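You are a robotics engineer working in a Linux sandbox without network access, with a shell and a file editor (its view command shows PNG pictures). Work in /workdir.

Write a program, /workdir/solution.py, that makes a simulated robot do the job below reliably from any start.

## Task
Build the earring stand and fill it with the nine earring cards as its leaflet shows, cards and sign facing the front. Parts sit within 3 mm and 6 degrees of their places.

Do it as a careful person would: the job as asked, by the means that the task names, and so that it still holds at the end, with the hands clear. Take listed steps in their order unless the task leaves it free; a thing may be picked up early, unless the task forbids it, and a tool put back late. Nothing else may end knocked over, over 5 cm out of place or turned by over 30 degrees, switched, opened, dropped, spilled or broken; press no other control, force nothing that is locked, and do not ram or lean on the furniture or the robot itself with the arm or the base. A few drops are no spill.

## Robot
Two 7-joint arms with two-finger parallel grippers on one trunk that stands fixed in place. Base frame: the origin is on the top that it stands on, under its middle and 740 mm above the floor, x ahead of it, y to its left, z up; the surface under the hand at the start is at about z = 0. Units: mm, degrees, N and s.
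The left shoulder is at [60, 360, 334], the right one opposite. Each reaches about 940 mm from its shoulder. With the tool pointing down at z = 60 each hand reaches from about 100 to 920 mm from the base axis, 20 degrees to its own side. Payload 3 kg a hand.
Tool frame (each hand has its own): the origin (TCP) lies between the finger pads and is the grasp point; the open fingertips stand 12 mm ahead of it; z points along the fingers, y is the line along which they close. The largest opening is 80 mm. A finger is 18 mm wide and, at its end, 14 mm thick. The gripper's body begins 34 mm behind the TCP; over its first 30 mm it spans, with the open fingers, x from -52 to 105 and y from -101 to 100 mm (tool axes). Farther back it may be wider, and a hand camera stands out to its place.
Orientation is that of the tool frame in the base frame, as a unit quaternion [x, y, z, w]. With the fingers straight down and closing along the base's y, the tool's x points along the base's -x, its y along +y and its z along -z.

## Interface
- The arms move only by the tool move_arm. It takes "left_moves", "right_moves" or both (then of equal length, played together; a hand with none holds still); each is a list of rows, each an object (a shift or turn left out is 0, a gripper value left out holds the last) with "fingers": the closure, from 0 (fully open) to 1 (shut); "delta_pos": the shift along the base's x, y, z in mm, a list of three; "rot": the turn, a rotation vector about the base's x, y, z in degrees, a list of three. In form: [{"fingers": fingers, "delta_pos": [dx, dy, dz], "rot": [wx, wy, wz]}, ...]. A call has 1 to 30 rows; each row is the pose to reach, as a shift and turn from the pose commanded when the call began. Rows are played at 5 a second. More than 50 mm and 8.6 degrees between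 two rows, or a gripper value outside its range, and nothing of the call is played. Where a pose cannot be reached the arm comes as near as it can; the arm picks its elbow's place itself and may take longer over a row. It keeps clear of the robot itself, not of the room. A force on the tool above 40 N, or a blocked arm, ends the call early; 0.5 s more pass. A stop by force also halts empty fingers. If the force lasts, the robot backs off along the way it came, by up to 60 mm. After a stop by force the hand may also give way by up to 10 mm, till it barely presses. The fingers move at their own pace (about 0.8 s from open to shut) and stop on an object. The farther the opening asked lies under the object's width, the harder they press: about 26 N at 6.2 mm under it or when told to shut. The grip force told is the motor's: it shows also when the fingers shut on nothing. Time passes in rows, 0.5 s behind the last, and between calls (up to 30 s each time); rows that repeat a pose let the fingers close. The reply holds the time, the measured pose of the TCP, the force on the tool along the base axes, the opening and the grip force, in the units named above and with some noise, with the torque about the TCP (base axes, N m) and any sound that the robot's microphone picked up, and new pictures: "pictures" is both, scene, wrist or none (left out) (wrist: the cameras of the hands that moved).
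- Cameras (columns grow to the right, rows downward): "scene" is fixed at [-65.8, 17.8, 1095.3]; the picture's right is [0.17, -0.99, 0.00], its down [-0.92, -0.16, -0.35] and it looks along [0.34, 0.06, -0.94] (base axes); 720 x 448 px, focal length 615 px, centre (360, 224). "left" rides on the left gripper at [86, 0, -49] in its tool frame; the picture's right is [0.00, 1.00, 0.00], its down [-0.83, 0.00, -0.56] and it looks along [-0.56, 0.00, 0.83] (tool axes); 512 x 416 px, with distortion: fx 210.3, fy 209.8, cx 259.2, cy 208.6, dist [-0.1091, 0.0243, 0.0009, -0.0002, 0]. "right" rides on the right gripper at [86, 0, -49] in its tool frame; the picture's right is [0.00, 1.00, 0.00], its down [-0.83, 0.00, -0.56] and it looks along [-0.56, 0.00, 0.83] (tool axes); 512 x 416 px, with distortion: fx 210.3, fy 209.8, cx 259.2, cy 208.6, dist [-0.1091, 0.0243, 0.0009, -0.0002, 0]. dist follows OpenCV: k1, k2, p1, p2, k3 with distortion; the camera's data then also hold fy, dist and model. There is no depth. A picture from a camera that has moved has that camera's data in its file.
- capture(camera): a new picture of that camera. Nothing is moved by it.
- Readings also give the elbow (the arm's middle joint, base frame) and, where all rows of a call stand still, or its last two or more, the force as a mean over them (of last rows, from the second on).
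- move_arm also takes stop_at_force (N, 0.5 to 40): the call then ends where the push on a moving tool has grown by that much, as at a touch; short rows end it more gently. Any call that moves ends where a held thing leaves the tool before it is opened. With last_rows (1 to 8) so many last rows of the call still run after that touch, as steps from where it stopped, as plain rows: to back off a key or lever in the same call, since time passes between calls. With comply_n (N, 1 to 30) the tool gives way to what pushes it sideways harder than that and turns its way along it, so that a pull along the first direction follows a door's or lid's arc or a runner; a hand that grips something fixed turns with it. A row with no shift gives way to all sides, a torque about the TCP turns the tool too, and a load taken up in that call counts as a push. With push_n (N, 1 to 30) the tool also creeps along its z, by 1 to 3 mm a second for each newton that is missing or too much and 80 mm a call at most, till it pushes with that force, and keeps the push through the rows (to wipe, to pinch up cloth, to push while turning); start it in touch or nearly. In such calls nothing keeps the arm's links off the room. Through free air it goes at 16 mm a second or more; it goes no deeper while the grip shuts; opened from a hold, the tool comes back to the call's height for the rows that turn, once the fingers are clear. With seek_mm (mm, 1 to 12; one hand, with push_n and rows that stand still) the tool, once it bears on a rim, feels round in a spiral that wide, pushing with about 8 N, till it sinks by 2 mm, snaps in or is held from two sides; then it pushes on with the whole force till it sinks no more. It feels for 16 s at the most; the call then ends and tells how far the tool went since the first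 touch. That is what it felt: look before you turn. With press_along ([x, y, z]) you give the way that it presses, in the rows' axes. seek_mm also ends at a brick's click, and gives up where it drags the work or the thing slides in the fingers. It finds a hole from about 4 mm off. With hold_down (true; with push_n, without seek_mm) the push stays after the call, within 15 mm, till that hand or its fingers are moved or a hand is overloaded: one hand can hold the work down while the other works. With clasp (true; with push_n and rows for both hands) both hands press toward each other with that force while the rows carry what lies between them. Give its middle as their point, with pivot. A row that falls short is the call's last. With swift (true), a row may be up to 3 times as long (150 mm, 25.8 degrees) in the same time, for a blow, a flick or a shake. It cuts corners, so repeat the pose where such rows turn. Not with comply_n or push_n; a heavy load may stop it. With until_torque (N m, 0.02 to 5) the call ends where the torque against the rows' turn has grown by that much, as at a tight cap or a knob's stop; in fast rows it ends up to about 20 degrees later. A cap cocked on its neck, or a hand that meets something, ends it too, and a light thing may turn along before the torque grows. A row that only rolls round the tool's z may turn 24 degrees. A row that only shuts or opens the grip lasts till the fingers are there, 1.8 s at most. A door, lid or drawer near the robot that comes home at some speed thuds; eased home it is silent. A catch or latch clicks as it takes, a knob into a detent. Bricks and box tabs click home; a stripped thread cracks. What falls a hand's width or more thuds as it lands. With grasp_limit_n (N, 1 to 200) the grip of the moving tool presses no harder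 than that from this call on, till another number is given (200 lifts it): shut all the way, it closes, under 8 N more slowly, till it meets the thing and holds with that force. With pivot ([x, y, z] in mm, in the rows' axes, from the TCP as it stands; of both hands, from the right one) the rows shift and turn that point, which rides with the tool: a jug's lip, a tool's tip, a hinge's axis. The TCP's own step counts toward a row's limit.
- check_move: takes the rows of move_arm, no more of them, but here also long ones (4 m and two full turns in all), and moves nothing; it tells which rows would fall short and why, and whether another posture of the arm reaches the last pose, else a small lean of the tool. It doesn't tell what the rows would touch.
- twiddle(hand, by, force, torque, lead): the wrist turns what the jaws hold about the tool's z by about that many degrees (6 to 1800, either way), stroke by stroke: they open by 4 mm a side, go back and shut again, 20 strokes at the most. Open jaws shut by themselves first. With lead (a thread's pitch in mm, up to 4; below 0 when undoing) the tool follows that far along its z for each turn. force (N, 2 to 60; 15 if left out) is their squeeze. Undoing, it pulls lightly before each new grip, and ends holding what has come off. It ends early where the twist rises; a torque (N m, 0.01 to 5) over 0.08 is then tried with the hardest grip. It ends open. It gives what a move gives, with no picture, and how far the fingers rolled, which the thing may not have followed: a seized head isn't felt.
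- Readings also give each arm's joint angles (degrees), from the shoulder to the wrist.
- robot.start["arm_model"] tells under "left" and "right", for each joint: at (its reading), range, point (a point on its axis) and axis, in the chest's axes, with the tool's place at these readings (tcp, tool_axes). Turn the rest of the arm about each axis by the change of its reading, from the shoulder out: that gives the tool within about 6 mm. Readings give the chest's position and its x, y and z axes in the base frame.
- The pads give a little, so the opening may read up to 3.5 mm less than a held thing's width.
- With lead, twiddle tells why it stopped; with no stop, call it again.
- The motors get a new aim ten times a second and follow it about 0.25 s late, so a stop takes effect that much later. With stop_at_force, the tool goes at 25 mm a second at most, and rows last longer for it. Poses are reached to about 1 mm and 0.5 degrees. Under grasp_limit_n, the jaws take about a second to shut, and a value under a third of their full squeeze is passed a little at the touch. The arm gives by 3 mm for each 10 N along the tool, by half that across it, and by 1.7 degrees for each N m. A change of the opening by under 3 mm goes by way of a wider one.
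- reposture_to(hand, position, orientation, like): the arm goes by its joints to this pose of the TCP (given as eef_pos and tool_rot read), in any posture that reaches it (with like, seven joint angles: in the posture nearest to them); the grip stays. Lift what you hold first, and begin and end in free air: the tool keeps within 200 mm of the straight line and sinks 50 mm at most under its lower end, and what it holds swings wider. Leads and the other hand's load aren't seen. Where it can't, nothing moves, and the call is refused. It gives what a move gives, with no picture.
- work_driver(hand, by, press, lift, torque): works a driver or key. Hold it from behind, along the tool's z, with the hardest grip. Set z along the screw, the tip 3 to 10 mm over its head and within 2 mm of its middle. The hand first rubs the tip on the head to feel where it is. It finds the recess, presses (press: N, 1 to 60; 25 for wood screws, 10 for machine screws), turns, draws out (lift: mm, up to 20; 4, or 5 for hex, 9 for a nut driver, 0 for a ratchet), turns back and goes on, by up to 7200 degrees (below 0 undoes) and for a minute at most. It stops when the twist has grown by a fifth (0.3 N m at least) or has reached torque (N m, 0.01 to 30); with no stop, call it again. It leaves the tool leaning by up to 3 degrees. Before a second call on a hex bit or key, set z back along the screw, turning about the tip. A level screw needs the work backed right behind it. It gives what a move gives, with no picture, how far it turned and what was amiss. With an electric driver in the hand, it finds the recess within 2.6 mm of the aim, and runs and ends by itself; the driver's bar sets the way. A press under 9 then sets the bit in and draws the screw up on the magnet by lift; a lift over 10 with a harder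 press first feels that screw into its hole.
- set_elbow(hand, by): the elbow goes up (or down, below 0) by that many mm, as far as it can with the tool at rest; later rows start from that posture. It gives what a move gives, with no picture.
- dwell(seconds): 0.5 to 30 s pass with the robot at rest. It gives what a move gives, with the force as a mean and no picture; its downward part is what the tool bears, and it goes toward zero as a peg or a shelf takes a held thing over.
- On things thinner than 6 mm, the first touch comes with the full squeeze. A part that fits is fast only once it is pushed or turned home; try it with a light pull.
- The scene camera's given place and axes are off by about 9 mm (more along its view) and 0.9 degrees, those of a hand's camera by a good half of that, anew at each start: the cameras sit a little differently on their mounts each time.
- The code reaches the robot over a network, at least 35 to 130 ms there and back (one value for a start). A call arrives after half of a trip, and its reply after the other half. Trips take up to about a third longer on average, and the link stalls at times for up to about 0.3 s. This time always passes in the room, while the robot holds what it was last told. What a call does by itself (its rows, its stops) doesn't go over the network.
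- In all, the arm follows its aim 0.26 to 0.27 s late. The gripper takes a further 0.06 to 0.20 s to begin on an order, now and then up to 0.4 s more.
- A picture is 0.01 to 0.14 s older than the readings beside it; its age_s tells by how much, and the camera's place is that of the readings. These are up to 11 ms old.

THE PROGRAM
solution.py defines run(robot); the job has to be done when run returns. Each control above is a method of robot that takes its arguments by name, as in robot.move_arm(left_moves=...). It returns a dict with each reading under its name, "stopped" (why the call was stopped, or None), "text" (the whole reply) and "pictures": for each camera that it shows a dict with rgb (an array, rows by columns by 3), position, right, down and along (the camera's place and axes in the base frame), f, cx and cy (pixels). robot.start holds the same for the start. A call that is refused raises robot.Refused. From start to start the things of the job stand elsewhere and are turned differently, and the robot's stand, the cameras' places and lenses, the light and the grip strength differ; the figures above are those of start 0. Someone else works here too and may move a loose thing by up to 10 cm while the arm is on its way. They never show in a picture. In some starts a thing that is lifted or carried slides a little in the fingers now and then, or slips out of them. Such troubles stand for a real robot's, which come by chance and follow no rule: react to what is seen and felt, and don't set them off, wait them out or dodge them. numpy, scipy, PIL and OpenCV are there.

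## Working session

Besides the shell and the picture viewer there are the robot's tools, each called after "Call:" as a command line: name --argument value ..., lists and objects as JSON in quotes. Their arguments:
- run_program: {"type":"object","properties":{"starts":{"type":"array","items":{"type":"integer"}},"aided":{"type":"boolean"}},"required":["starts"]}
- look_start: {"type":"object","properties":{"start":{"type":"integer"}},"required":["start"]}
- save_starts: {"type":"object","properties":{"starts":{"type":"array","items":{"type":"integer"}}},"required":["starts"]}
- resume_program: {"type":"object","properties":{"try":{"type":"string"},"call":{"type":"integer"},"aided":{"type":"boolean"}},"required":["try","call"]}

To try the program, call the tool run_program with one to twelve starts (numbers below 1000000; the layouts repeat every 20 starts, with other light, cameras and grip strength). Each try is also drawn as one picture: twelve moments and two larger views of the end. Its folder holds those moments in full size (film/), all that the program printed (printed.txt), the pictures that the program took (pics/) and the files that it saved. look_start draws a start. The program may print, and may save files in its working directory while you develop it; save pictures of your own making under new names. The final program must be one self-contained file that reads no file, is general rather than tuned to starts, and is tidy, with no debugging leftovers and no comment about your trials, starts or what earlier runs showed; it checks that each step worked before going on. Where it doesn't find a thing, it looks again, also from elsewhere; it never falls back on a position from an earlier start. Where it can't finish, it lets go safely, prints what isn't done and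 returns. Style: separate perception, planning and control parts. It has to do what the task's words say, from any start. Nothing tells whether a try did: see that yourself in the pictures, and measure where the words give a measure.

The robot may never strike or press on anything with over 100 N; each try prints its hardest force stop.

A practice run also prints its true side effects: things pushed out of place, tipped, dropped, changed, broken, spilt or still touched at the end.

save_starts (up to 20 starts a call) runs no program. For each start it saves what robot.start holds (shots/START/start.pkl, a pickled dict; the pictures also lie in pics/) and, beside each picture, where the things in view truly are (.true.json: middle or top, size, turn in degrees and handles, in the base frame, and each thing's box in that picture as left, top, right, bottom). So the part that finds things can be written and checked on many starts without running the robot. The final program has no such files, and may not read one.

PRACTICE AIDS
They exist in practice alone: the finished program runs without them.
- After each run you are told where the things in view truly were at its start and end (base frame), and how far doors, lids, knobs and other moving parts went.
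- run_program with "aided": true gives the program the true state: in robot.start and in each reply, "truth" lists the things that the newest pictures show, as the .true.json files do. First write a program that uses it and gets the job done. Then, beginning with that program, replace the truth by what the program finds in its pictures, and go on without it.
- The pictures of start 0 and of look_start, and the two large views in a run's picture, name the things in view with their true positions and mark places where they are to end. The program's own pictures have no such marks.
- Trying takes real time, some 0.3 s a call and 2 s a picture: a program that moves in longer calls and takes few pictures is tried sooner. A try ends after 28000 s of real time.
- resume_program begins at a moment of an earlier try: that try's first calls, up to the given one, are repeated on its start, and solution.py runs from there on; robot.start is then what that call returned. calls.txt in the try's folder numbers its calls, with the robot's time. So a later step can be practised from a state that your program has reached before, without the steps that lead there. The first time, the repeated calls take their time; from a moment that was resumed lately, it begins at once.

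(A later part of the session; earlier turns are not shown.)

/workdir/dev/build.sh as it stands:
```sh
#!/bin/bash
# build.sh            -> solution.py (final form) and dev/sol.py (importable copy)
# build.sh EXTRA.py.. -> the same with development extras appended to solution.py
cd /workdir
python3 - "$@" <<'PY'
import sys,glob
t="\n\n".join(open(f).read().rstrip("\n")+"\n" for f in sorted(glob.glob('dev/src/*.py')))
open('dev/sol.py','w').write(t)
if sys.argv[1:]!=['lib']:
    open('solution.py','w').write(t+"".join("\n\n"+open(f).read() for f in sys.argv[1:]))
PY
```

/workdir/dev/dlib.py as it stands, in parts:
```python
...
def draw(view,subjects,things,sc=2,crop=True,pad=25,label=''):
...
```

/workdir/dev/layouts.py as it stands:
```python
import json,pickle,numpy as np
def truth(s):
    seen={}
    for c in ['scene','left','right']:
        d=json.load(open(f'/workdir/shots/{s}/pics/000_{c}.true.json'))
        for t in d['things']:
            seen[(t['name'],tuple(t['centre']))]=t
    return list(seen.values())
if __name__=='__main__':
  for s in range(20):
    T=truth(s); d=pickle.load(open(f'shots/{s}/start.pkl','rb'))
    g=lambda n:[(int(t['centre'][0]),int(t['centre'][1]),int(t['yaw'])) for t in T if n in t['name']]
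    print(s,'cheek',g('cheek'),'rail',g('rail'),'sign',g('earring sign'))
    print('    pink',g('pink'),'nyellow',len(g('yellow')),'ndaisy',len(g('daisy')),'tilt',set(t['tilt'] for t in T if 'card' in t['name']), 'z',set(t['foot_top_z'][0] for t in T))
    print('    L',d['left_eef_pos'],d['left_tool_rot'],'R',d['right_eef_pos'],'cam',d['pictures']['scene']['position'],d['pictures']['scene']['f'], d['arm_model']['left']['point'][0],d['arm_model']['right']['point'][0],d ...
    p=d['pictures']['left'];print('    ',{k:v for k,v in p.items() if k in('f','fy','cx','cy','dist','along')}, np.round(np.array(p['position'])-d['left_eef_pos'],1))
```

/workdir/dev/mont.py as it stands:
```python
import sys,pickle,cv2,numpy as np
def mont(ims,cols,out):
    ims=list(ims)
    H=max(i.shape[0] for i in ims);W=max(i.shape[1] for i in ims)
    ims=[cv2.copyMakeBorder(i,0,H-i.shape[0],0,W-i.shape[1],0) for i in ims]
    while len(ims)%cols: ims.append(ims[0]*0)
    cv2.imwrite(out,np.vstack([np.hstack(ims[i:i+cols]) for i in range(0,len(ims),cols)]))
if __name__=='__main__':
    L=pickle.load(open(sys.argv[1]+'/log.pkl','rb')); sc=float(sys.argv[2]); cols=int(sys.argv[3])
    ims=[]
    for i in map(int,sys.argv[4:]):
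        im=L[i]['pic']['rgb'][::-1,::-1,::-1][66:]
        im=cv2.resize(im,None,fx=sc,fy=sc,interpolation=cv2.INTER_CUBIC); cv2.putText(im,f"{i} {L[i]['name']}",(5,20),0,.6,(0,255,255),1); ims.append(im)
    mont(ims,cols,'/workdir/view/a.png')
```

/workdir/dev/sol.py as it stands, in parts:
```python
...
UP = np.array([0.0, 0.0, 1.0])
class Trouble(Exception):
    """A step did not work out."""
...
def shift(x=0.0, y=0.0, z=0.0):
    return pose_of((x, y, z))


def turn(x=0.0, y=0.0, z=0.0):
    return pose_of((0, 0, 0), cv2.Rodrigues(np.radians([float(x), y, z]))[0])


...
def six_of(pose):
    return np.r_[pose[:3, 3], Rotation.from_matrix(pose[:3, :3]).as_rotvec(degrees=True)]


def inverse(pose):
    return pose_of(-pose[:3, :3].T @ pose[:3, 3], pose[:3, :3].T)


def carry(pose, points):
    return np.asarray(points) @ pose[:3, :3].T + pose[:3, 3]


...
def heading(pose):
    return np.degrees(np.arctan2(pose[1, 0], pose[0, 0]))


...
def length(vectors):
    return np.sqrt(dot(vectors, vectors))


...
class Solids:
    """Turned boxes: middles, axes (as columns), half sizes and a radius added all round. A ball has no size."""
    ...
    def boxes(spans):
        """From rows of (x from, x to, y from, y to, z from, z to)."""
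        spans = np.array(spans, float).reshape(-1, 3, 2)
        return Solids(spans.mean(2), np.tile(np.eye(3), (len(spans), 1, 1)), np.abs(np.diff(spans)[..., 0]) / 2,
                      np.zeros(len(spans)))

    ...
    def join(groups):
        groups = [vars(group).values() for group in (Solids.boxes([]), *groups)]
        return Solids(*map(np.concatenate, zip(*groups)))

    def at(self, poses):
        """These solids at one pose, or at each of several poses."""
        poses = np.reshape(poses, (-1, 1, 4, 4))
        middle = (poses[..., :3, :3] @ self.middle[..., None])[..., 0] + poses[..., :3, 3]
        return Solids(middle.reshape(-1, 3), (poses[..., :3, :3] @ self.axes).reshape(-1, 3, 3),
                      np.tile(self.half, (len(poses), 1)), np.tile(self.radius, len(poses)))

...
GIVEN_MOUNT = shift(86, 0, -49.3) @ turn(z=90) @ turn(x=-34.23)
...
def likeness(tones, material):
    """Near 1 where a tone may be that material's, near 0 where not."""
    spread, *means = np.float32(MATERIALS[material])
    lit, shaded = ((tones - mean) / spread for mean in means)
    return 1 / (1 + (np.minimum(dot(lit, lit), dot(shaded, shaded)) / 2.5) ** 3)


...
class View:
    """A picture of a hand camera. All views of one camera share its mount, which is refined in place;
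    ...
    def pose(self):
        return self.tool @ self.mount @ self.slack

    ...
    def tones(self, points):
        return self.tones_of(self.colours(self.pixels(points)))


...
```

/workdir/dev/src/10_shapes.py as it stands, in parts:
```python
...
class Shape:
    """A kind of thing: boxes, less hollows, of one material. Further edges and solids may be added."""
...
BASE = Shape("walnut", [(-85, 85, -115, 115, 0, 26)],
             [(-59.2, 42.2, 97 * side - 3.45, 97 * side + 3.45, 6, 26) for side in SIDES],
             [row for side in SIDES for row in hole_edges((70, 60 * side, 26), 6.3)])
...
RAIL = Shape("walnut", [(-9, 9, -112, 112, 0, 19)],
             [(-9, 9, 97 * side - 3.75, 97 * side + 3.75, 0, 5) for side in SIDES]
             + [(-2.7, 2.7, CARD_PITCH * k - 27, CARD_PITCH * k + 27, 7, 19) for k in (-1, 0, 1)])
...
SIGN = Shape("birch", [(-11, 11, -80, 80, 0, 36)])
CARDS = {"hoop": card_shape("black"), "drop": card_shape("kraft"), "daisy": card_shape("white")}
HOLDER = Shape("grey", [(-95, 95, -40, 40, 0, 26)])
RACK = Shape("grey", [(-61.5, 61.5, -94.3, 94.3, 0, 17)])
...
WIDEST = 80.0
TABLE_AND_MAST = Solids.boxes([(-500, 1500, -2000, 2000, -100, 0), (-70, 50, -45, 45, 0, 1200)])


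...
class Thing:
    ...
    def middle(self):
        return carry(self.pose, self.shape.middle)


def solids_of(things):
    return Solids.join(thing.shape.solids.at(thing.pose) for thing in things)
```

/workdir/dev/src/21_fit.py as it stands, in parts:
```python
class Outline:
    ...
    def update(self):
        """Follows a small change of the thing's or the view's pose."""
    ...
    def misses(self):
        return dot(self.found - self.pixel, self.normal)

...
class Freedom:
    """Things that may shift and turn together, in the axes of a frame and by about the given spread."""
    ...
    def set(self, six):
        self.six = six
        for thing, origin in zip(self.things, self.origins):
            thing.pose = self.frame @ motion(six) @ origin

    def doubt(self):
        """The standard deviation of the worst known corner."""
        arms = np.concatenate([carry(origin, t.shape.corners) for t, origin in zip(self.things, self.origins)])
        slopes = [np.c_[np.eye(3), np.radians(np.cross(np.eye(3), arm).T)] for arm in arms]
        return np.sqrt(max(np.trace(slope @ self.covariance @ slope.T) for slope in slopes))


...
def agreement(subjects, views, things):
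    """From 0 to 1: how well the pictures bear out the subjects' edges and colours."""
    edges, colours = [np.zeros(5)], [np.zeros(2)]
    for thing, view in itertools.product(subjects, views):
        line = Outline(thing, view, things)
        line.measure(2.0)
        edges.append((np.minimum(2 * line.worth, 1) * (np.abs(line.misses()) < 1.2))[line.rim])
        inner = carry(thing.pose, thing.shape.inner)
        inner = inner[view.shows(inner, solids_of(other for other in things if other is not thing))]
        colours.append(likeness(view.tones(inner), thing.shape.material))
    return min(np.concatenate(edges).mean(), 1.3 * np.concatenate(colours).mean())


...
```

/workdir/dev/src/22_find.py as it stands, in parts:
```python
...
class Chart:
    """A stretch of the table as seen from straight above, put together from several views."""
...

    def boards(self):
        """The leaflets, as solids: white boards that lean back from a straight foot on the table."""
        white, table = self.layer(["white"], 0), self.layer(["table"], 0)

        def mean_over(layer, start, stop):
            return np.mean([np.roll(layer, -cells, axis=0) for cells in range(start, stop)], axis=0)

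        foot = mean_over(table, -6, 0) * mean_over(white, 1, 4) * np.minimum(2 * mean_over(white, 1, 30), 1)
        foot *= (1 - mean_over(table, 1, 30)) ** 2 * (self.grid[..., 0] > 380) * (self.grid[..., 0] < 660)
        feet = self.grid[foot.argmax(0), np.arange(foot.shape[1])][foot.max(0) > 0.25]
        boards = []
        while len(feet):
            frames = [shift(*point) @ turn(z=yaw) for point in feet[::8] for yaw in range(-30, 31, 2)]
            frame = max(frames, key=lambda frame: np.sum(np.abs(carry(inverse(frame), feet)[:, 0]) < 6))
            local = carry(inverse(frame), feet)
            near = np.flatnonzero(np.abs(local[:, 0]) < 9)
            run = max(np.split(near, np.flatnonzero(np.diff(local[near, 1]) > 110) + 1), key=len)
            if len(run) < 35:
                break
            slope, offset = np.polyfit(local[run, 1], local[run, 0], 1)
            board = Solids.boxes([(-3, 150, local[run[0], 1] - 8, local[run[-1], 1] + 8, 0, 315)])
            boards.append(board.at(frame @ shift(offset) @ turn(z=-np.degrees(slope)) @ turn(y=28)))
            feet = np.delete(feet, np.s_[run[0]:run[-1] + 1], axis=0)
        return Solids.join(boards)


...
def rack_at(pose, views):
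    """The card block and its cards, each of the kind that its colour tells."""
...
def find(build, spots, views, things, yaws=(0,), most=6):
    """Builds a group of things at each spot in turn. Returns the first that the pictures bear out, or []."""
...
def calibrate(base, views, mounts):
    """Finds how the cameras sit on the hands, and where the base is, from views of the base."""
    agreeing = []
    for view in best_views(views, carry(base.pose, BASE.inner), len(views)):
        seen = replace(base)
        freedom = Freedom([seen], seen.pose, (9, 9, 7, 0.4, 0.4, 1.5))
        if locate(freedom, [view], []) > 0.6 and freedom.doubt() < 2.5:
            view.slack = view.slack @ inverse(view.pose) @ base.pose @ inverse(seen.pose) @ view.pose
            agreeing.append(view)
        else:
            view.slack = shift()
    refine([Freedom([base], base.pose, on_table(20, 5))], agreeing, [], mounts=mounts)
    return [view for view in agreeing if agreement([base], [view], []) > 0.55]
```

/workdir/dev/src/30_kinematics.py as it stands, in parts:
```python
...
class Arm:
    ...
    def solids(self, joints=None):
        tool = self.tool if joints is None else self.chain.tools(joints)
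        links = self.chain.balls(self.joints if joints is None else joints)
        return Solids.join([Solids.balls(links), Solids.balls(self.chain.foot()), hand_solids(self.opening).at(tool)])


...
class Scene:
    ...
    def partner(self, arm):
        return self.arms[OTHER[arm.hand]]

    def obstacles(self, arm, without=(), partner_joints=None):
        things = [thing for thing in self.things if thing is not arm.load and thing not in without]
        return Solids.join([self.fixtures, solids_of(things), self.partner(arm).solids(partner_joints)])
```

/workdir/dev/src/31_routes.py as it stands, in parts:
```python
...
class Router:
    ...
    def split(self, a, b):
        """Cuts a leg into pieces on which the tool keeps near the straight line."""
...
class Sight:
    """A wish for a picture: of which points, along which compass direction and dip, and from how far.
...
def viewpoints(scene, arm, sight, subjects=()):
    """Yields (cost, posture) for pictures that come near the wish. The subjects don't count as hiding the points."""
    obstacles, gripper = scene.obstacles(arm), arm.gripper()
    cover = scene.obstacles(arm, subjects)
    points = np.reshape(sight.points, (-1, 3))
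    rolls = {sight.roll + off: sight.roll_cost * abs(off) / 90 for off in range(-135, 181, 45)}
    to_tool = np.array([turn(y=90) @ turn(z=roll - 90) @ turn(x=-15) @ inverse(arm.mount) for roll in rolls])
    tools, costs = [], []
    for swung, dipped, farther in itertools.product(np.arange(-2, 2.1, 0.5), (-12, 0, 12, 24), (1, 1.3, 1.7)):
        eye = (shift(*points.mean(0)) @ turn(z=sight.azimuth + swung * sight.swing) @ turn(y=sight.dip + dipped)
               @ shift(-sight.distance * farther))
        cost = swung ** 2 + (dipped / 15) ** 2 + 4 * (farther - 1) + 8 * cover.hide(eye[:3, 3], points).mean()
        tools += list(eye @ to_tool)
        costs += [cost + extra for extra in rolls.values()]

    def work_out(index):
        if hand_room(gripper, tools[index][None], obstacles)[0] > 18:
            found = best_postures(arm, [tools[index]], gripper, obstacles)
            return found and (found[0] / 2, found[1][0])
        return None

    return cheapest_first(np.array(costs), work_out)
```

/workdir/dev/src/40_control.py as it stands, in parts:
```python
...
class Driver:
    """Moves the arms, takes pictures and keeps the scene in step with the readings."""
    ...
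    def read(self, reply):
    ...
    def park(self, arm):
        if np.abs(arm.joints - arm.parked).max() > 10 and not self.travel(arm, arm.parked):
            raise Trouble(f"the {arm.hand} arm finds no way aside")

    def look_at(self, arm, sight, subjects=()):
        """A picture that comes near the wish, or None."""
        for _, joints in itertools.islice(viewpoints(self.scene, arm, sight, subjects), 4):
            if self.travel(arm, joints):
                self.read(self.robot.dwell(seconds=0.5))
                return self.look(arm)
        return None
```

View /workdir/view/a.png

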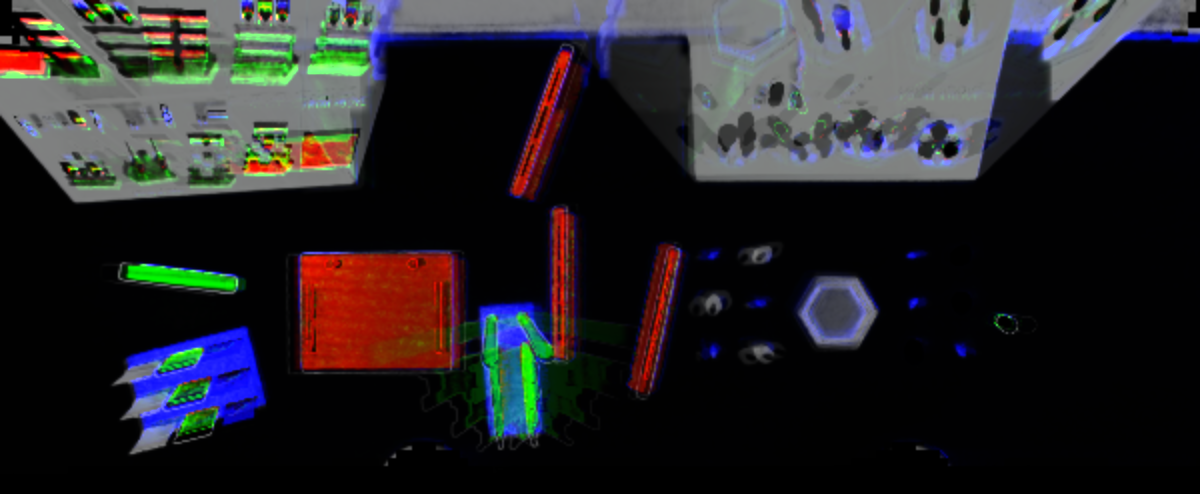

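```bash
cd /workdir; python3 - <<'EOF'
def sub(f,*pairs):
    s=open('/workdir/dev/src/'+f).read()
    for a,b in zip(pairs[::2],pairs[1::2]):
        assert a in s,(f,a); s=s.replace(a,b)
    open('/workdir/dev/src/'+f,'w').write(s)
open('/workdir/dev/ed.py','w').write('''def sub(f,*pairs):
    import glob
    f,=glob.glob('/workdir/dev/src/'+f+'*'); s=open(f).read()
    for a,b in zip(pairs[::2],pairs[1::2]):
        assert s.count(a)==1,(f,s.count(a),a); s=s.replace(a,b)
    open(f,'w').write(s)
''')
sub('22_find.py','''    def boards(self):
        """The leaflets, as solids: white boards that lean back from a straight foot on the table."""''','''    def leaflets(self):
        """White boards that lean back from a straight foot on the table."""''',
'''            board = Solids.boxes([(-3, 150, local[run[0], 1] - 8, local[run[-1], 1] + 8, 0, 315)])
            boards.append(board.at(frame @ shift(offset) @ turn(z=-np.degrees(slope)) @ turn(y=28)))
''','''            board = Shape("white", [(-2, 150, local[run[0], 1] - 6, local[run[-1], 1] + 6, 0, 315)])
            boards.append(Thing("leaflet", board, frame @ shift(offset) @ turn(z=-np.degrees(slope)) @ turn(y=28)))
''','return Solids.join(boards)','return boards','freedom.doubt() < 2.5','freedom.doubt() < 6')
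sub('21_fit.py','''        edges.append((np.minimum(2 * line.worth, 1) * (np.abs(line.misses()) < 1.2))[line.rim])
''','''        inside = line.point - line.out * np.minimum(2.5 / line.scale, line.breadth / 2)[:, None]
        own = np.minimum(0.4 + 2 * likeness(view.tones(inside), thing.shape.material), 1)
        edges.append((own * np.minimum(2 * line.worth, 1) * (np.abs(line.misses()) < 1.5))[line.rim])
''')
sub('31_routes.py','''    cover = scene.obstacles(arm, subjects)
''','''    cover = Solids.join([solids_of(thing for thing in scene.things if thing not in subjects), scene.partner(arm).solids()])
''')
sub('10_shapes.py','''TABLE_AND_MAST = Solids.boxes([(-500, 1500, -2000, 2000, -100, 0), (-70, 50, -45, 45, 0, 1200)])
''','''
# The table, the camera's mast, and the bounds that the arms keep to, ahead and to the right.
FIXTURES = Solids.boxes([(-500, 1500, -2000, 2000, -100, 0), (-70, 45, -45, 45, 0, 1200),
                         (730, 900, -2000, 2000, 0, 2000), (-500, 1500, -1000, -870, 0, 2000)])
''')
sub('40_control.py','TABLE_AND_MAST','FIXTURES')
EOF
cat > dev/src/50_survey.py <<'EOF'
# ======================================================================================================
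# The job
# ======================================================================================================

# Until the table has been seen, the arms keep out of where the tallest parts and the leaflets could be.
UNSEEN = Solids.boxes([(190, 900, -1000, 1000, 0, 225), (580, 900, -1000, 1000, 0, 285)])
KIT = {BASE: 1, HOLDER: 1, RACK: 1, RAIL: 3, SIGN: 1}


class Survey:
    """Finds the kit and the leaflets, and how the cameras sit on the hands."""

    def __init__(self, driver):
        self.driver, self.scene, self.views = driver, driver.scene, []
        self.mounts = [arm.mount for arm in self.scene.arms.values()]

    def take(self, sights_of):
        """Each arm in turn takes the pictures that sights_of(arm) wishes for."""
        views = []
        for arm in sorted(self.scene.arms.values(), key=lambda arm: -length(arm.joints - arm.parked)):
            self.driver.park(self.scene.partner(arm))
            views += [self.driver.look_at(arm, sight) for sight in sights_of(arm)]
        views = [view for view in views if view]
        self.views += views
        return views

    def overview(self, x, ys):
        self.take(lambda arm: [Sight((x, y * arm.side, 0), 0, 90, 440, swing=10, roll_cost=2) for y in ys])

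    def circle(self, base, wishes):
        def sights(arm):
            ahead = base.middle - arm.chain.shoulder
            azimuth = np.degrees(np.arctan2(ahead[1], ahead[0]))
            return [Sight(carry(base.pose, BASE.corners[1::2] + 2 * UP), azimuth + swung, dip, distance, 20, roll, 4)
                    for swung, dip, distance, roll in wishes]
        return self.take(sights)

    def missing(self, shape):
        return KIT[shape] - sum(thing.shape is shape for thing in self.scene.things)

    def find_all(self, shapes):
        """Finds the things of these shapes, looking from further places while one is missing."""
        builders = {BASE: base_at, HOLDER: holder_at, RACK: lambda pose: rack_at(pose, self.views),
                    RAIL: lambda pose: [Thing("rail", RAIL, pose)], SIGN: lambda pose: [Thing("sign", SIGN, pose)]}
        for x, ys in ((0, ()), (300, (700, 370, 40)), (520, (650, 330, 10))):
            if ys:
                self.overview(x, ys)
            chart = Chart(self.views)
            for shape in shapes:
                spots = chart.spots(shape, also=["black"] * (shape is RACK))
                for _ in range(self.missing(shape)):
                    yaws = (0, 180) if shape in (BASE, HOLDER) else (0,)
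                    self.scene.things += find(builders[shape], spots, self.views, self.scene.things, yaws)
            if not any(map(self.missing, shapes)):
                return
        raise Trouble("a part of the kit was not found")

    def run(self):
        scene = self.scene
        scene.fixtures = Solids.join([FIXTURES, UNSEEN])
        self.overview(410, (560, 170))
        self.find_all([BASE])
        base = scene.things[0]
        self.circle(base, ((0, 80, 340, 90), (0, 75, 340, 270), (0, 65, 420, 0)))
        calibrate(base, self.views, self.mounts)
        scene.things += Chart(self.views).leaflets()
        self.find_all([HOLDER, RACK, RAIL, SIGN])
        scene.fixtures = FIXTURES
        self.circle(base, ((-40, 45, 200, 180), (0, 75, 170, 90), (40, 45, 200, 180)))
        calibrate(base, self.views, self.mounts)
EOF
cat > dev/x_debug.py <<'EOF'
import os,pickle,time,traceback
np.set_printoptions(suppress=True,precision=2,linewidth=200)
DBG=dict(views=[],fits=[],marks=[],truth=[]); _out=open('dbg.txt','w')
def P(*a): print(*a,file=_out,flush=True)
def _shape(s):
    for k,v in {**globals(),**CARDS}.items():
        if v is s: return k
    return tuple(np.c_[s.low,s.high].ravel())
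def _things(T): return [(t.name,_shape(t.shape),t.pose.copy()) for t in T]
class _Robot:
    def __init__(s,r): s.r=r; s.start=r.start; s.Refused=r.Refused; s.n=0; s.t=0
    def __getattr__(s,k):
        def f(**kw):
            s.n+=1
            try: rep=getattr(s.r,k)(**kw)
            except s.r.Refused as e: P('REFUSED',s.n,k,str(e)[:200]); raise
            s.t=rep.get('t',s.t)
            if rep.get('stopped') and 'as much as was asked' not in rep['stopped']: P('STOPPED',s.n,k,rep['stopped'][:200])
            odd=[l for l in rep['text'].splitlines() if not l.startswith(('left_','right_','chest','t:','stopped')) and k!='capture']
            if odd: P('TEXT',s.n,k,' | '.join(odd)[:200])
            if k=='capture' and 'truth' in rep: DBG['truth'].append((len(DBG['views']),rep['truth']))
            return rep
        return f
_look=Driver.look
def look(s,arm):
    v=_look(s,arm); v.index=len(DBG['views']); v.hand=arm.hand
    DBG['views'].append(dict(hand=arm.hand,call=s.robot.n,pic={k:x for k,x in v.picture.items() if k!='rgb'},tool=v.tool,cover=vars(v.cover))); DBG['scene']=s.scene
    return v
Driver.look=look
_locate=locate
def locate(freedom,views,things,anchors=(),**k):
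    T=list(dict.fromkeys([*freedom.things,*things,*anchors]))
    rec=dict(before=_things(T),n=len(freedom.things),frame=freedom.frame,spread=freedom.spread,views=[v.index for v in views],anchors=[T.index(a) for a in anchors],mounts=[v.mount.copy() for v in views],slack0=[v.slack for v in views])
    a=_locate(freedom,views,things,anchors,**k)
    rec.update(six=freedom.six,slack=[v.slack for v in views],agreed=a); DBG['fits'].append(rec)
    P(f'   fit{len(DBG["fits"])-1}',freedom.things[0].name,rec['views'],freedom.six,'agree %.2f doubt %.2f'%(a,freedom.doubt()))
    return a
def wrap(owner,name,show):
    f=getattr(owner,name) if owner else globals()[name]
    def g(*a,**k):
        r=f(*a,**k); show(r,*a,**k); return r
    setattr(owner,name,g) if owner else globals().__setitem__(name,g)
def debugged(main):
    def run(robot):
        r=_Robot(robot)
        try: main(r)
        finally:
            sc=DBG.pop('scene',None)
            if sc: DBG.update(things=_things(sc.things),mounts={h:a.mount for h,a in sc.arms.items()},start={k:v for k,v in robot.start.items() if k!='pictures'})
            P('END cpu %.0f s, %d views, %d calls, t %.0f'%(time.process_time(),len(DBG['views']),r.n,r.t))
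            pickle.dump(DBG,open('dbg.pkl','wb'))
    return run
EOF
cat > dev/x_survey.py <<'EOF'
@debugged
def run(robot):
    d=Driver(robot); s=Survey(d); s.run()
    P([six_of(inverse(GIVEN_MOUNT)@m) for m in s.mounts])
    sign=[t for t in d.scene.things if t.shape is SIGN][0]
    leaf=min((t for t in d.scene.things if t.name=='leaflet'),key=lambda t:length(t.middle-sign.middle))
    a=d.scene.arms['left']; d.park(d.scene.arms['right'])
    d.look_at(a,Sight(carry(leaf.pose,(-5,leaf.shape.middle[1],140)),heading(leaf.pose),40,230,10))
EOF
cat >> dev/dlib.py <<'EOF'
def shape_of(k): return Shape('white',[k]) if isinstance(k,tuple) else CARDS[k] if k in CARDS else getattr(sol,k)
def things_of(L): return [Thing(n,shape_of(k),p.copy()) for n,k,p in L]
class Run:
    def __init__(s,n):
        s.dir,=glob.glob(f'/workdir/runs/{int(n):03d}_*'); s.d=pickle.load(open(s.dir+'/dbg.pkl','rb')); s.startno=int(s.dir.split('start')[1])
        s.pics=sorted((f for f in glob.glob(s.dir+'/pics/*.png') if '/000_' not in f),key=lambda f:int(os.path.basename(f).split('_')[0]))
        s.mounts=s.d['mounts']; s.things=things_of(s.d['things'])
    def view(s,i,mount=None):
        e=s.d['views'][i]; v=View(dict(e['pic'],rgb=cv2.imread(s.pics[i])[...,::-1].copy()),e['tool'],s.mounts[e['hand']] if mount is None else mount,Solids(**e['cover'])); v.hand=e['hand']; v.index=i%len(s.pics); return v
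    def fit(s,k,after=True):
        r=s.d['fits'][k]; T=things_of(r['before']); V=[s.view(i,m) for i,m in zip(r['views'],r['mounts'])]; f=Freedom(T[:r['n']],r['frame'],r['spread'])
        for v,sl in zip(V,r['slack' if after else 'slack0']): v.slack=sl
        if after: f.set(r['six'])
        return f,V,T,[T[i] for i in r['anchors']]
EOF
dev/build.sh dev/x_debug.py dev/x_survey.py
```

```text
(no output)
```

Call:
run_program --starts '[2,19]' --aided true

```text
start 2: the program ran to its end; ended at 123 s after 69 calls; force stops 0; side effects: none; picture: runs/011_start2/film.png
truly, at the start (base frame, mm): stepped cheek middle [219.0, 250.0, 66.0], turned -86.0 degrees; sign post middle [319.0, 256.0, 112.0], turned -86.0 degrees; stepped cheek middle [222.0, 206.0, 66.0], turned -86.0 degrees; sign post middle [322.0, 212.0, 112.0], turned -86.0 degrees; slotted rail middle [370.0, 156.0, 10.0], turned 0.0 degrees; slotted rail middle [607.0, 181.0, 10.0], turned -20.0 degrees; slotted rail middle [317.0, 16.0, 10.0], turned -13.0 degrees; earring sign middle [381.0, 717.0, 18.0], turned -98.0 degrees; pink drop earring card middle [179.0, 690.0, 38.0], turned -76.0 degrees; daisy earring card middle [165.0, 747.0, 38.0], turned -76.0 degrees; pink drop earring card middle [223.0, 701.0, 38.0], turned -76.0 degrees; daisy earring card middle [209.0, 758.0, 38.0], turned -76.0 degrees; yellow hoop earring card middle [194.0, 633.0, 38.0], turned -76.0 degrees; daisy earring card middle [253.0, 769.0, 38.0], turned -76.0 degrees; yellow hoop earring card middle [237.0, 643.0, 38.0], turned -76.0 degrees; pink drop earring card middle [267.0, 711.0, 38.0], turned -76.0 degrees
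truly, at the end (base frame, mm): stepped cheek middle [219.0, 250.0, 66.0], turned -86.0 degrees; sign post middle [319.0, 256.0, 112.0], turned -86.0 degrees; stepped cheek middle [222.0, 206.0, 66.0], turned -86.0 degrees; sign post middle [322.0, 212.0, 112.0], turned -86.0 degrees; slotted rail middle [370.0, 156.0, 10.0], turned 0.0 degrees; slotted rail middle [607.0, 181.0, 10.0], turned -20.0 degrees; slotted rail middle [317.0, 16.0, 10.0], turned -13.0 degrees; earring sign middle [381.0, 717.0, 18.0], turned -98.0 degrees; pink drop earring card middle [179.0, 690.0, 38.0], turned -76.0 degrees; daisy earring card middle [165.0, 747.0, 38.0], turned -76.0 degrees; pink drop earring card middle [223.0, 701.0, 38.0], turned -76.0 degrees; daisy earring card middle [209.0, 758.0, 38.0], turned -76.0 degrees; yellow hoop earring card middle [194.0, 633.0, 38.0], turned -76.0 degrees; daisy earring card middle [253.0, 769.0, 38.0], turned -76.0 degrees; yellow hoop earring card middle [237.0, 643.0, 38.0], turned -76.0 degrees; pink drop earring card middle [267.0, 711.0, 38.0], turned -76.0 degrees

start 19: the program ran to its end; ended at 106 s after 59 calls; force stops 0; side effects: none; picture: runs/011_start19/film.png
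truly, at the start (base frame, mm): stepped cheek middle [365.0, -232.0, 66.0], turned -98.0 degrees; sign post middle [464.0, -246.0, 112.0], turned -98.0 degrees; stepped cheek middle [359.0, -275.0, 66.0], turned -98.0 degrees; sign post middle [458.0, -290.0, 112.0], turned -98.0 degrees; slotted rail middle [358.0, -348.0, 10.0], turned 5.0 degrees; slotted rail middle [192.0, -474.0, 10.0], turned -177.0 degrees; slotted rail middle [535.0, -400.0, 10.0], turned 1.0 degrees; earring sign middle [382.0, 246.0, 18.0], turned -96.0 degrees; pink drop earring card middle [182.0, 211.0, 38.0], turned -121.0 degrees; daisy earring card middle [212.0, 261.0, 38.0], turned -121.0 degrees; pink drop earring card middle [221.0, 188.0, 38.0], turned -121.0 degrees; daisy earring card middle [251.0, 238.0, 38.0], turned -121.0 degrees; yellow hoop earring card middle [152.0, 160.0, 38.0], turned -121.0 degrees; daisy earring card middle [290.0, 215.0, 38.0], turned -121.0 degrees; yellow hoop earring card middle [190.0, 137.0, 38.0], turned -121.0 degrees; pink drop earring card middle [259.0, 164.0, 38.0], turned -121.0 degrees
truly, at the end (base frame, mm): stepped cheek middle [365.0, -232.0, 66.0], turned -98.0 degrees; sign post middle [464.0, -246.0, 112.0], turned -98.0 degrees; stepped cheek middle [359.0, -275.0, 66.0], turned -98.0 degrees; sign post middle [458.0, -290.0, 112.0], turned -98.0 degrees; slotted rail middle [358.0, -348.0, 10.0], turned 5.0 degrees; slotted rail middle [192.0, -474.0, 10.0], turned -177.0 degrees; slotted rail middle [535.0, -400.0, 10.0], turned 1.0 degrees; pink drop earring card middle [182.0, 211.0, 38.0], turned -121.0 degrees; daisy earring card middle [212.0, 261.0, 38.0], turned -121.0 degrees; pink drop earring card middle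 [221.0, 188.0, 38.0], turned -121.0 degrees; daisy earring card middle [251.0, 238.0, 38.0], turned -121.0 degrees; yellow hoop earring card middle [152.0, 160.0, 38.0], turned -121.0 degrees; daisy earring card middle [290.0, 215.0, 38.0], turned -121.0 degrees; yellow hoop earring card middle [190.0, 137.0, 38.0], turned -121.0 degrees; pink drop earring card middle [259.0, 164.0, 38.0], turned -121.0 degrees; yellow hoop earring card middle [229.0, 114.0, 38.0], turned -121.0 degrees
```

```bash
cd /workdir; ls runs; cat runs/011*/dbg.txt
```

```text
003_start5
004_start0
006_start0
007_start0
008_start0
009_start0
010_start2
011_start19
011_start2
   fit0 base [3, 1, 2] [-0.95  1.83  0.   -0.    0.   -1.78] agree 0.69 doubt 0.84
   fit1 base [3, 1, 2] [-0.84  1.77  0.   -0.   -0.   -1.7 ] agree 0.63 doubt 0.87
   fit2 base [8] [ 7.4   0.43  2.8  -0.    0.02  0.04] agree 0.97 doubt 1.57
   fit3 base [7] [-0.76 -0.87  2.31  0.09 -0.02  0.03] agree 0.97 doubt 1.55
   fit4 base [4] [0.06 5.15 2.41 0.09 0.29 0.08] agree 0.95 doubt 1.58
   fit5 base [5] [ 6.81 -7.07  2.36 -0.11 -0.13 -0.19] agree 0.93 doubt 1.57
   fit6 base [9] [ 3.67 -3.73  3.11 -0.    0.04 -0.02] agree 0.97 doubt 1.86
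   fit7 base [3] [10.62 -1.81  2.73  0.17 -0.22 -0.08] agree 0.16 doubt 2.25
   fit8 base [1] [ 0.53  0.7   1.59  0.06  0.12 -0.11] agree 0.96 doubt 1.89
   fit9 base [6] [-4.32 -5.77 -0.99 -0.12  0.06 -0.09] agree 0.80 doubt 2.19
   fit10 base [2] [ 9.76  2.65  6.73 -0.07 -0.08  0.3 ] agree 0.59 doubt 3.53
   fit11 base [0] [ 2.75 -4.18 -1.4  -0.11  0.14  0.71] agree 0.59 doubt 7.14
   fit12 parts block [8, 7, 4] [-4.95 16.66  0.   -0.    0.   -1.66] agree 0.26 doubt 0.93
   fit13 parts block [8, 7, 4] [-5.24 -0.37  0.   -0.    0.   -1.28] agree 0.16 doubt 0.77
   fit14 parts block [8, 7, 9] [-2.5   7.74 -0.   -0.   -0.    3.84] agree 0.29 doubt 0.66
   fit15 parts block [8, 7, 9] [-0.91  4.93 -0.    0.   -0.    5.4 ] agree 0.26 doubt 0.64
   fit16 parts block [5, 7, 3] [-1.27 -3.52  0.    0.   -0.    1.96] agree 0.97 doubt 0.54
   fit17 parts block [5, 7, 3] [-0.99 -3.69 -0.   -0.   -0.    1.71] agree 0.40 doubt 0.64
   fit18 card block [8, 7, 9] [ 1.49 -0.24  0.   -0.   -0.    3.28] agree 0.98 doubt 0.60
   fit19 rail [2, 3, 9] [-1.41  1.71  0.   -0.   -0.   -1.36] agree 0.89 doubt 0.94
   fit20 rail [2, 3, 5] [-1.61 -4.99 -0.    0.   -0.    0.49] agree 0.95 doubt 0.86
   fit21 rail [3, 2, 7] [ 0.25 -2.72 -0.    0.   -0.    1.21] agree 0.83 doubt 0.81
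   fit22 sign [1, 4, 0] [ 0.32 -0.25  0.    0.    0.    0.02] agree 0.90 doubt 0.78
   fit23 base [11] [-0.05  0.11  0.07  0.18 -0.18  0.02] agree 0.97 doubt 0.99
   fit24 base [14] [ 0.71  0.11  0.36 -0.06  0.22  0.04] agree 0.97 doubt 0.98
   fit25 base [10] [ 0.05  0.76  0.3  -0.09  0.12  0.11] agree 0.92 doubt 1.05
   fit26 base [12] [-0.   -0.31 -0.33 -0.09  0.08 -0.12] agree 0.92 doubt 1.06
   fit27 base [13] [-0.66 -0.78 -0.35 -0.08  0.15  0.01] agree 0.87 doubt 1.05
   fit28 base [15] [ 0.38 -0.97 -0.12  0.15 -0.16  0.03] agree 0.96 doubt 1.06
   fit29 base [8] [ 0.05  0.22 -0.03  0.06  0.01  0.04] agree 0.97 doubt 1.57
   fit30 base [7] [-0.28  0.01  0.1   0.05 -0.03  0.03] agree 0.97 doubt 1.55
   fit31 base [4] [ 0.3  -0.05 -0.17 -0.01  0.13  0.03] agree 0.95 doubt 1.54
   fit32 base [5] [ 0.01 -0.13  0.52 -0.01  0.08 -0.01] agree 0.93 doubt 1.58
   fit33 base [9] [-0.2   0.16 -0.13  0.02  0.01 -0.  ] agree 0.97 doubt 1.86
   fit34 base [3] [-0.18  0.21  1.05  0.13 -0.13 -0.02] agree 0.16 doubt 1.92
   fit35 base [1] [ 0.04 -0.1  -0.24 -0.01  0.13 -0.1 ] agree 0.96 doubt 1.88
   fit36 base [6] [-0.04 -0.24 -0.95 -0.05  0.06  0.01] agree 0.80 doubt 2.19
   fit37 base [2] [-0.41  4.6   3.54 -0.05 -0.07  0.28] agree 0.59 doubt 3.52
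   fit38 base [0] [ 1.5  -3.85 -1.75 -0.11  0.15  0.78] agree 0.59 doubt 6.82
[array([-0.48,  3.63,  3.78,  0.12, -0.19,  0.14]), array([ 4.92, -2.32,  2.12,  0.77, -0.46,  0.04])]
END cpu 12 s, 17 views, 59 calls, t 106
   fit0 base [2, 3, 1] [ 1.16  4.92 -0.    0.   -0.   -1.83] agree 0.68 doubt 0.88
   fit1 base [2, 3, 1] [ 1.28  4.96 -0.    0.   -0.   -1.63] agree 0.61 doubt 0.89
   fit2 base [4] [-6.82  2.44 -7.24 -0.07 -0.12  0.42] agree 0.97 doubt 1.50
   fit3 base [5] [ 2.15 -3.52 -5.58 -0.16  0.1   0.37] agree 0.92 doubt 1.54
   fit4 base [8] [-4.93 -6.33 -5.27 -0.16  0.05  0.14] agree 0.89 doubt 1.58
   fit5 base [9] [-9.91  1.34 -3.53 -0.05  0.    0.22] agree 0.83 doubt 1.86
   fit6 base [2] [ 1.11  0.7  -5.43 -0.38 -0.04  0.44] agree 0.94 doubt 1.86
   fit7 base [7] [-3.42  5.13 -2.24  0.   -0.02  0.15] agree 0.91 doubt 1.91
   fit8 base [3] [-2.65  1.46 -9.1  -0.2  -0.02  0.38] agree 0.32 doubt 1.99
   fit9 base [6] [-3.62 -3.96 -8.14  0.09  0.05  0.54] agree 0.83 doubt 2.36
   fit10 base [1] [ -6.29   6.83 -17.41   0.27  -0.1   -0.08] agree 0.76 doubt 4.88
   fit11 parts block [4, 2, 8] [-10.26  -8.7   -0.    -0.    -0.     1.65] agree 0.32 doubt 0.95
   fit12 parts block [4, 2, 8] [ -3.98 -10.69  -0.     0.     0.     1.53] agree 0.38 doubt 0.81
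   fit13 parts block [8, 5, 9] [ 1.78 -0.11 -0.   -0.    0.   -1.99] agree 0.95 doubt 0.49
   fit14 parts block [8, 5, 9] [ 1.48 -0.15 -0.   -0.   -0.   -2.07] agree 0.43 doubt 0.60
   fit15 card block [4, 2, 8] [ 1.47 -2.73 -0.    0.    0.   -0.03] agree 0.85 doubt 0.70
   fit16 rail [3, 9, 8] [-0.05  1.71 -0.    0.    0.    0.12] agree 0.98 doubt 0.83
   fit17 rail [3, 1, 7] [ 0.32  0.73 -0.   -0.    0.   -0.72] agree 0.89 doubt 0.77
   fit18 rail [3, 8, 7] [-1.7  -1.97  0.   -0.   -0.   -0.4 ] agree 0.93 doubt 0.79
   fit19 sign [2, 4, 8] [-0.68 -0.35 -0.    0.   -0.   -1.53] agree 0.96 doubt 0.80
REFUSED 45 reposture_to it found no way there; nothing moved
   fit20 base [14] [-0.25  0.41 -0.19  0.05 -0.05 -0.01] agree 0.97 doubt 1.01
   fit21 base [13] [ 0.15  0.15 -0.29 -0.12 -0.   -0.09] agree 0.90 doubt 1.07
   fit22 base [12] [ 0.04 -0.35  0.1   0.04 -0.05 -0.19] agree 0.88 doubt 1.02
   fit23 base [15] [-0.14 -0.25  0.24 -0.   -0.09 -0.07] agree 0.97 doubt 1.07
   fit24 base [10] [-0.04  0.06  0.07 -0.03  0.06 -0.09] agree 0.97 doubt 1.08
   fit25 base [11] [ 0.11 -0.4   0.03  0.1   0.01 -0.03] agree 0.96 doubt 1.11
   fit26 base [8] [ 0.25 -0.   -0.1  -0.07  0.06 -0.04] agree 0.89 doubt 1.58
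   fit27 base [4] [-0.05  0.11 -0.08 -0.05 -0.02  0.03] agree 0.97 doubt 1.50
   fit28 base [5] [-0.1  -0.11  0.   -0.06 -0.01 -0.02] agree 0.92 doubt 1.54
   fit29 base [9] [-0.26 -0.03  0.01 -0.06 -0.01 -0.02] agree 0.83 doubt 1.87
   fit30 base [2] [-0.08  0.05 -0.01 -0.27 -0.01  0.05] agree 0.94 doubt 1.84
   fit31 base [7] [ 0.24 -0.08  0.15 -0.02 -0.01 -0.02] agree 0.91 doubt 1.91
   fit32 base [3] [-0.39  0.6  -0.29  0.08 -0.01 -0.03] agree 0.32 doubt 1.98
   fit33 base [6] [ 0.44  0.04 -0.57  0.09  0.02  0.04] agree 0.83 doubt 2.35
   fit34 base [1] [  0.06  14.88 -11.84   0.23  -0.07  -0.13] agree 0.77 doubt 4.90
[array([-6.49, -2.13, -7.44,  0.05,  0.31,  0.65]), array([ 4.09,  0.2 , -3.77, -0.03,  0.2 ,  0.34])]
END cpu 11 s, 17 views, 69 calls, t 123
```

```bash
cd /workdir
sed -i "s|s.dir,=glob.glob(f'/workdir/runs/{int(n):03d}_\*')|s.dir='/workdir/runs/%03d_start%d'%tuple(map(int,n.split('_')))|" dev/dlib.py
python3 - <<'EOF'
s=open('/workdir/dev/x_debug.py').read()
s=s.replace("P('REFUSED',s.n,k,str(e)[:200]); raise","P('REFUSED',s.n,k,str(e)[:200],kw.get('hand'),s.last.get(kw.get('hand','')+'_joint angles'),np.round(kw.get('like',0),1).tolist()); raise")
s=s.replace("s.t=rep.get('t',s.t)","s.t=rep.get('t',s.t); s.last={**s.last,**rep}").replace("s.n=0; s.t=0","s.n=0; s.t=0; s.last=r.start")
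open('/workdir/dev/x_debug.py','w').write(s)
EOF
dev/build.sh dev/x_debug.py dev/x_survey.py
```

```text
(no output)
```

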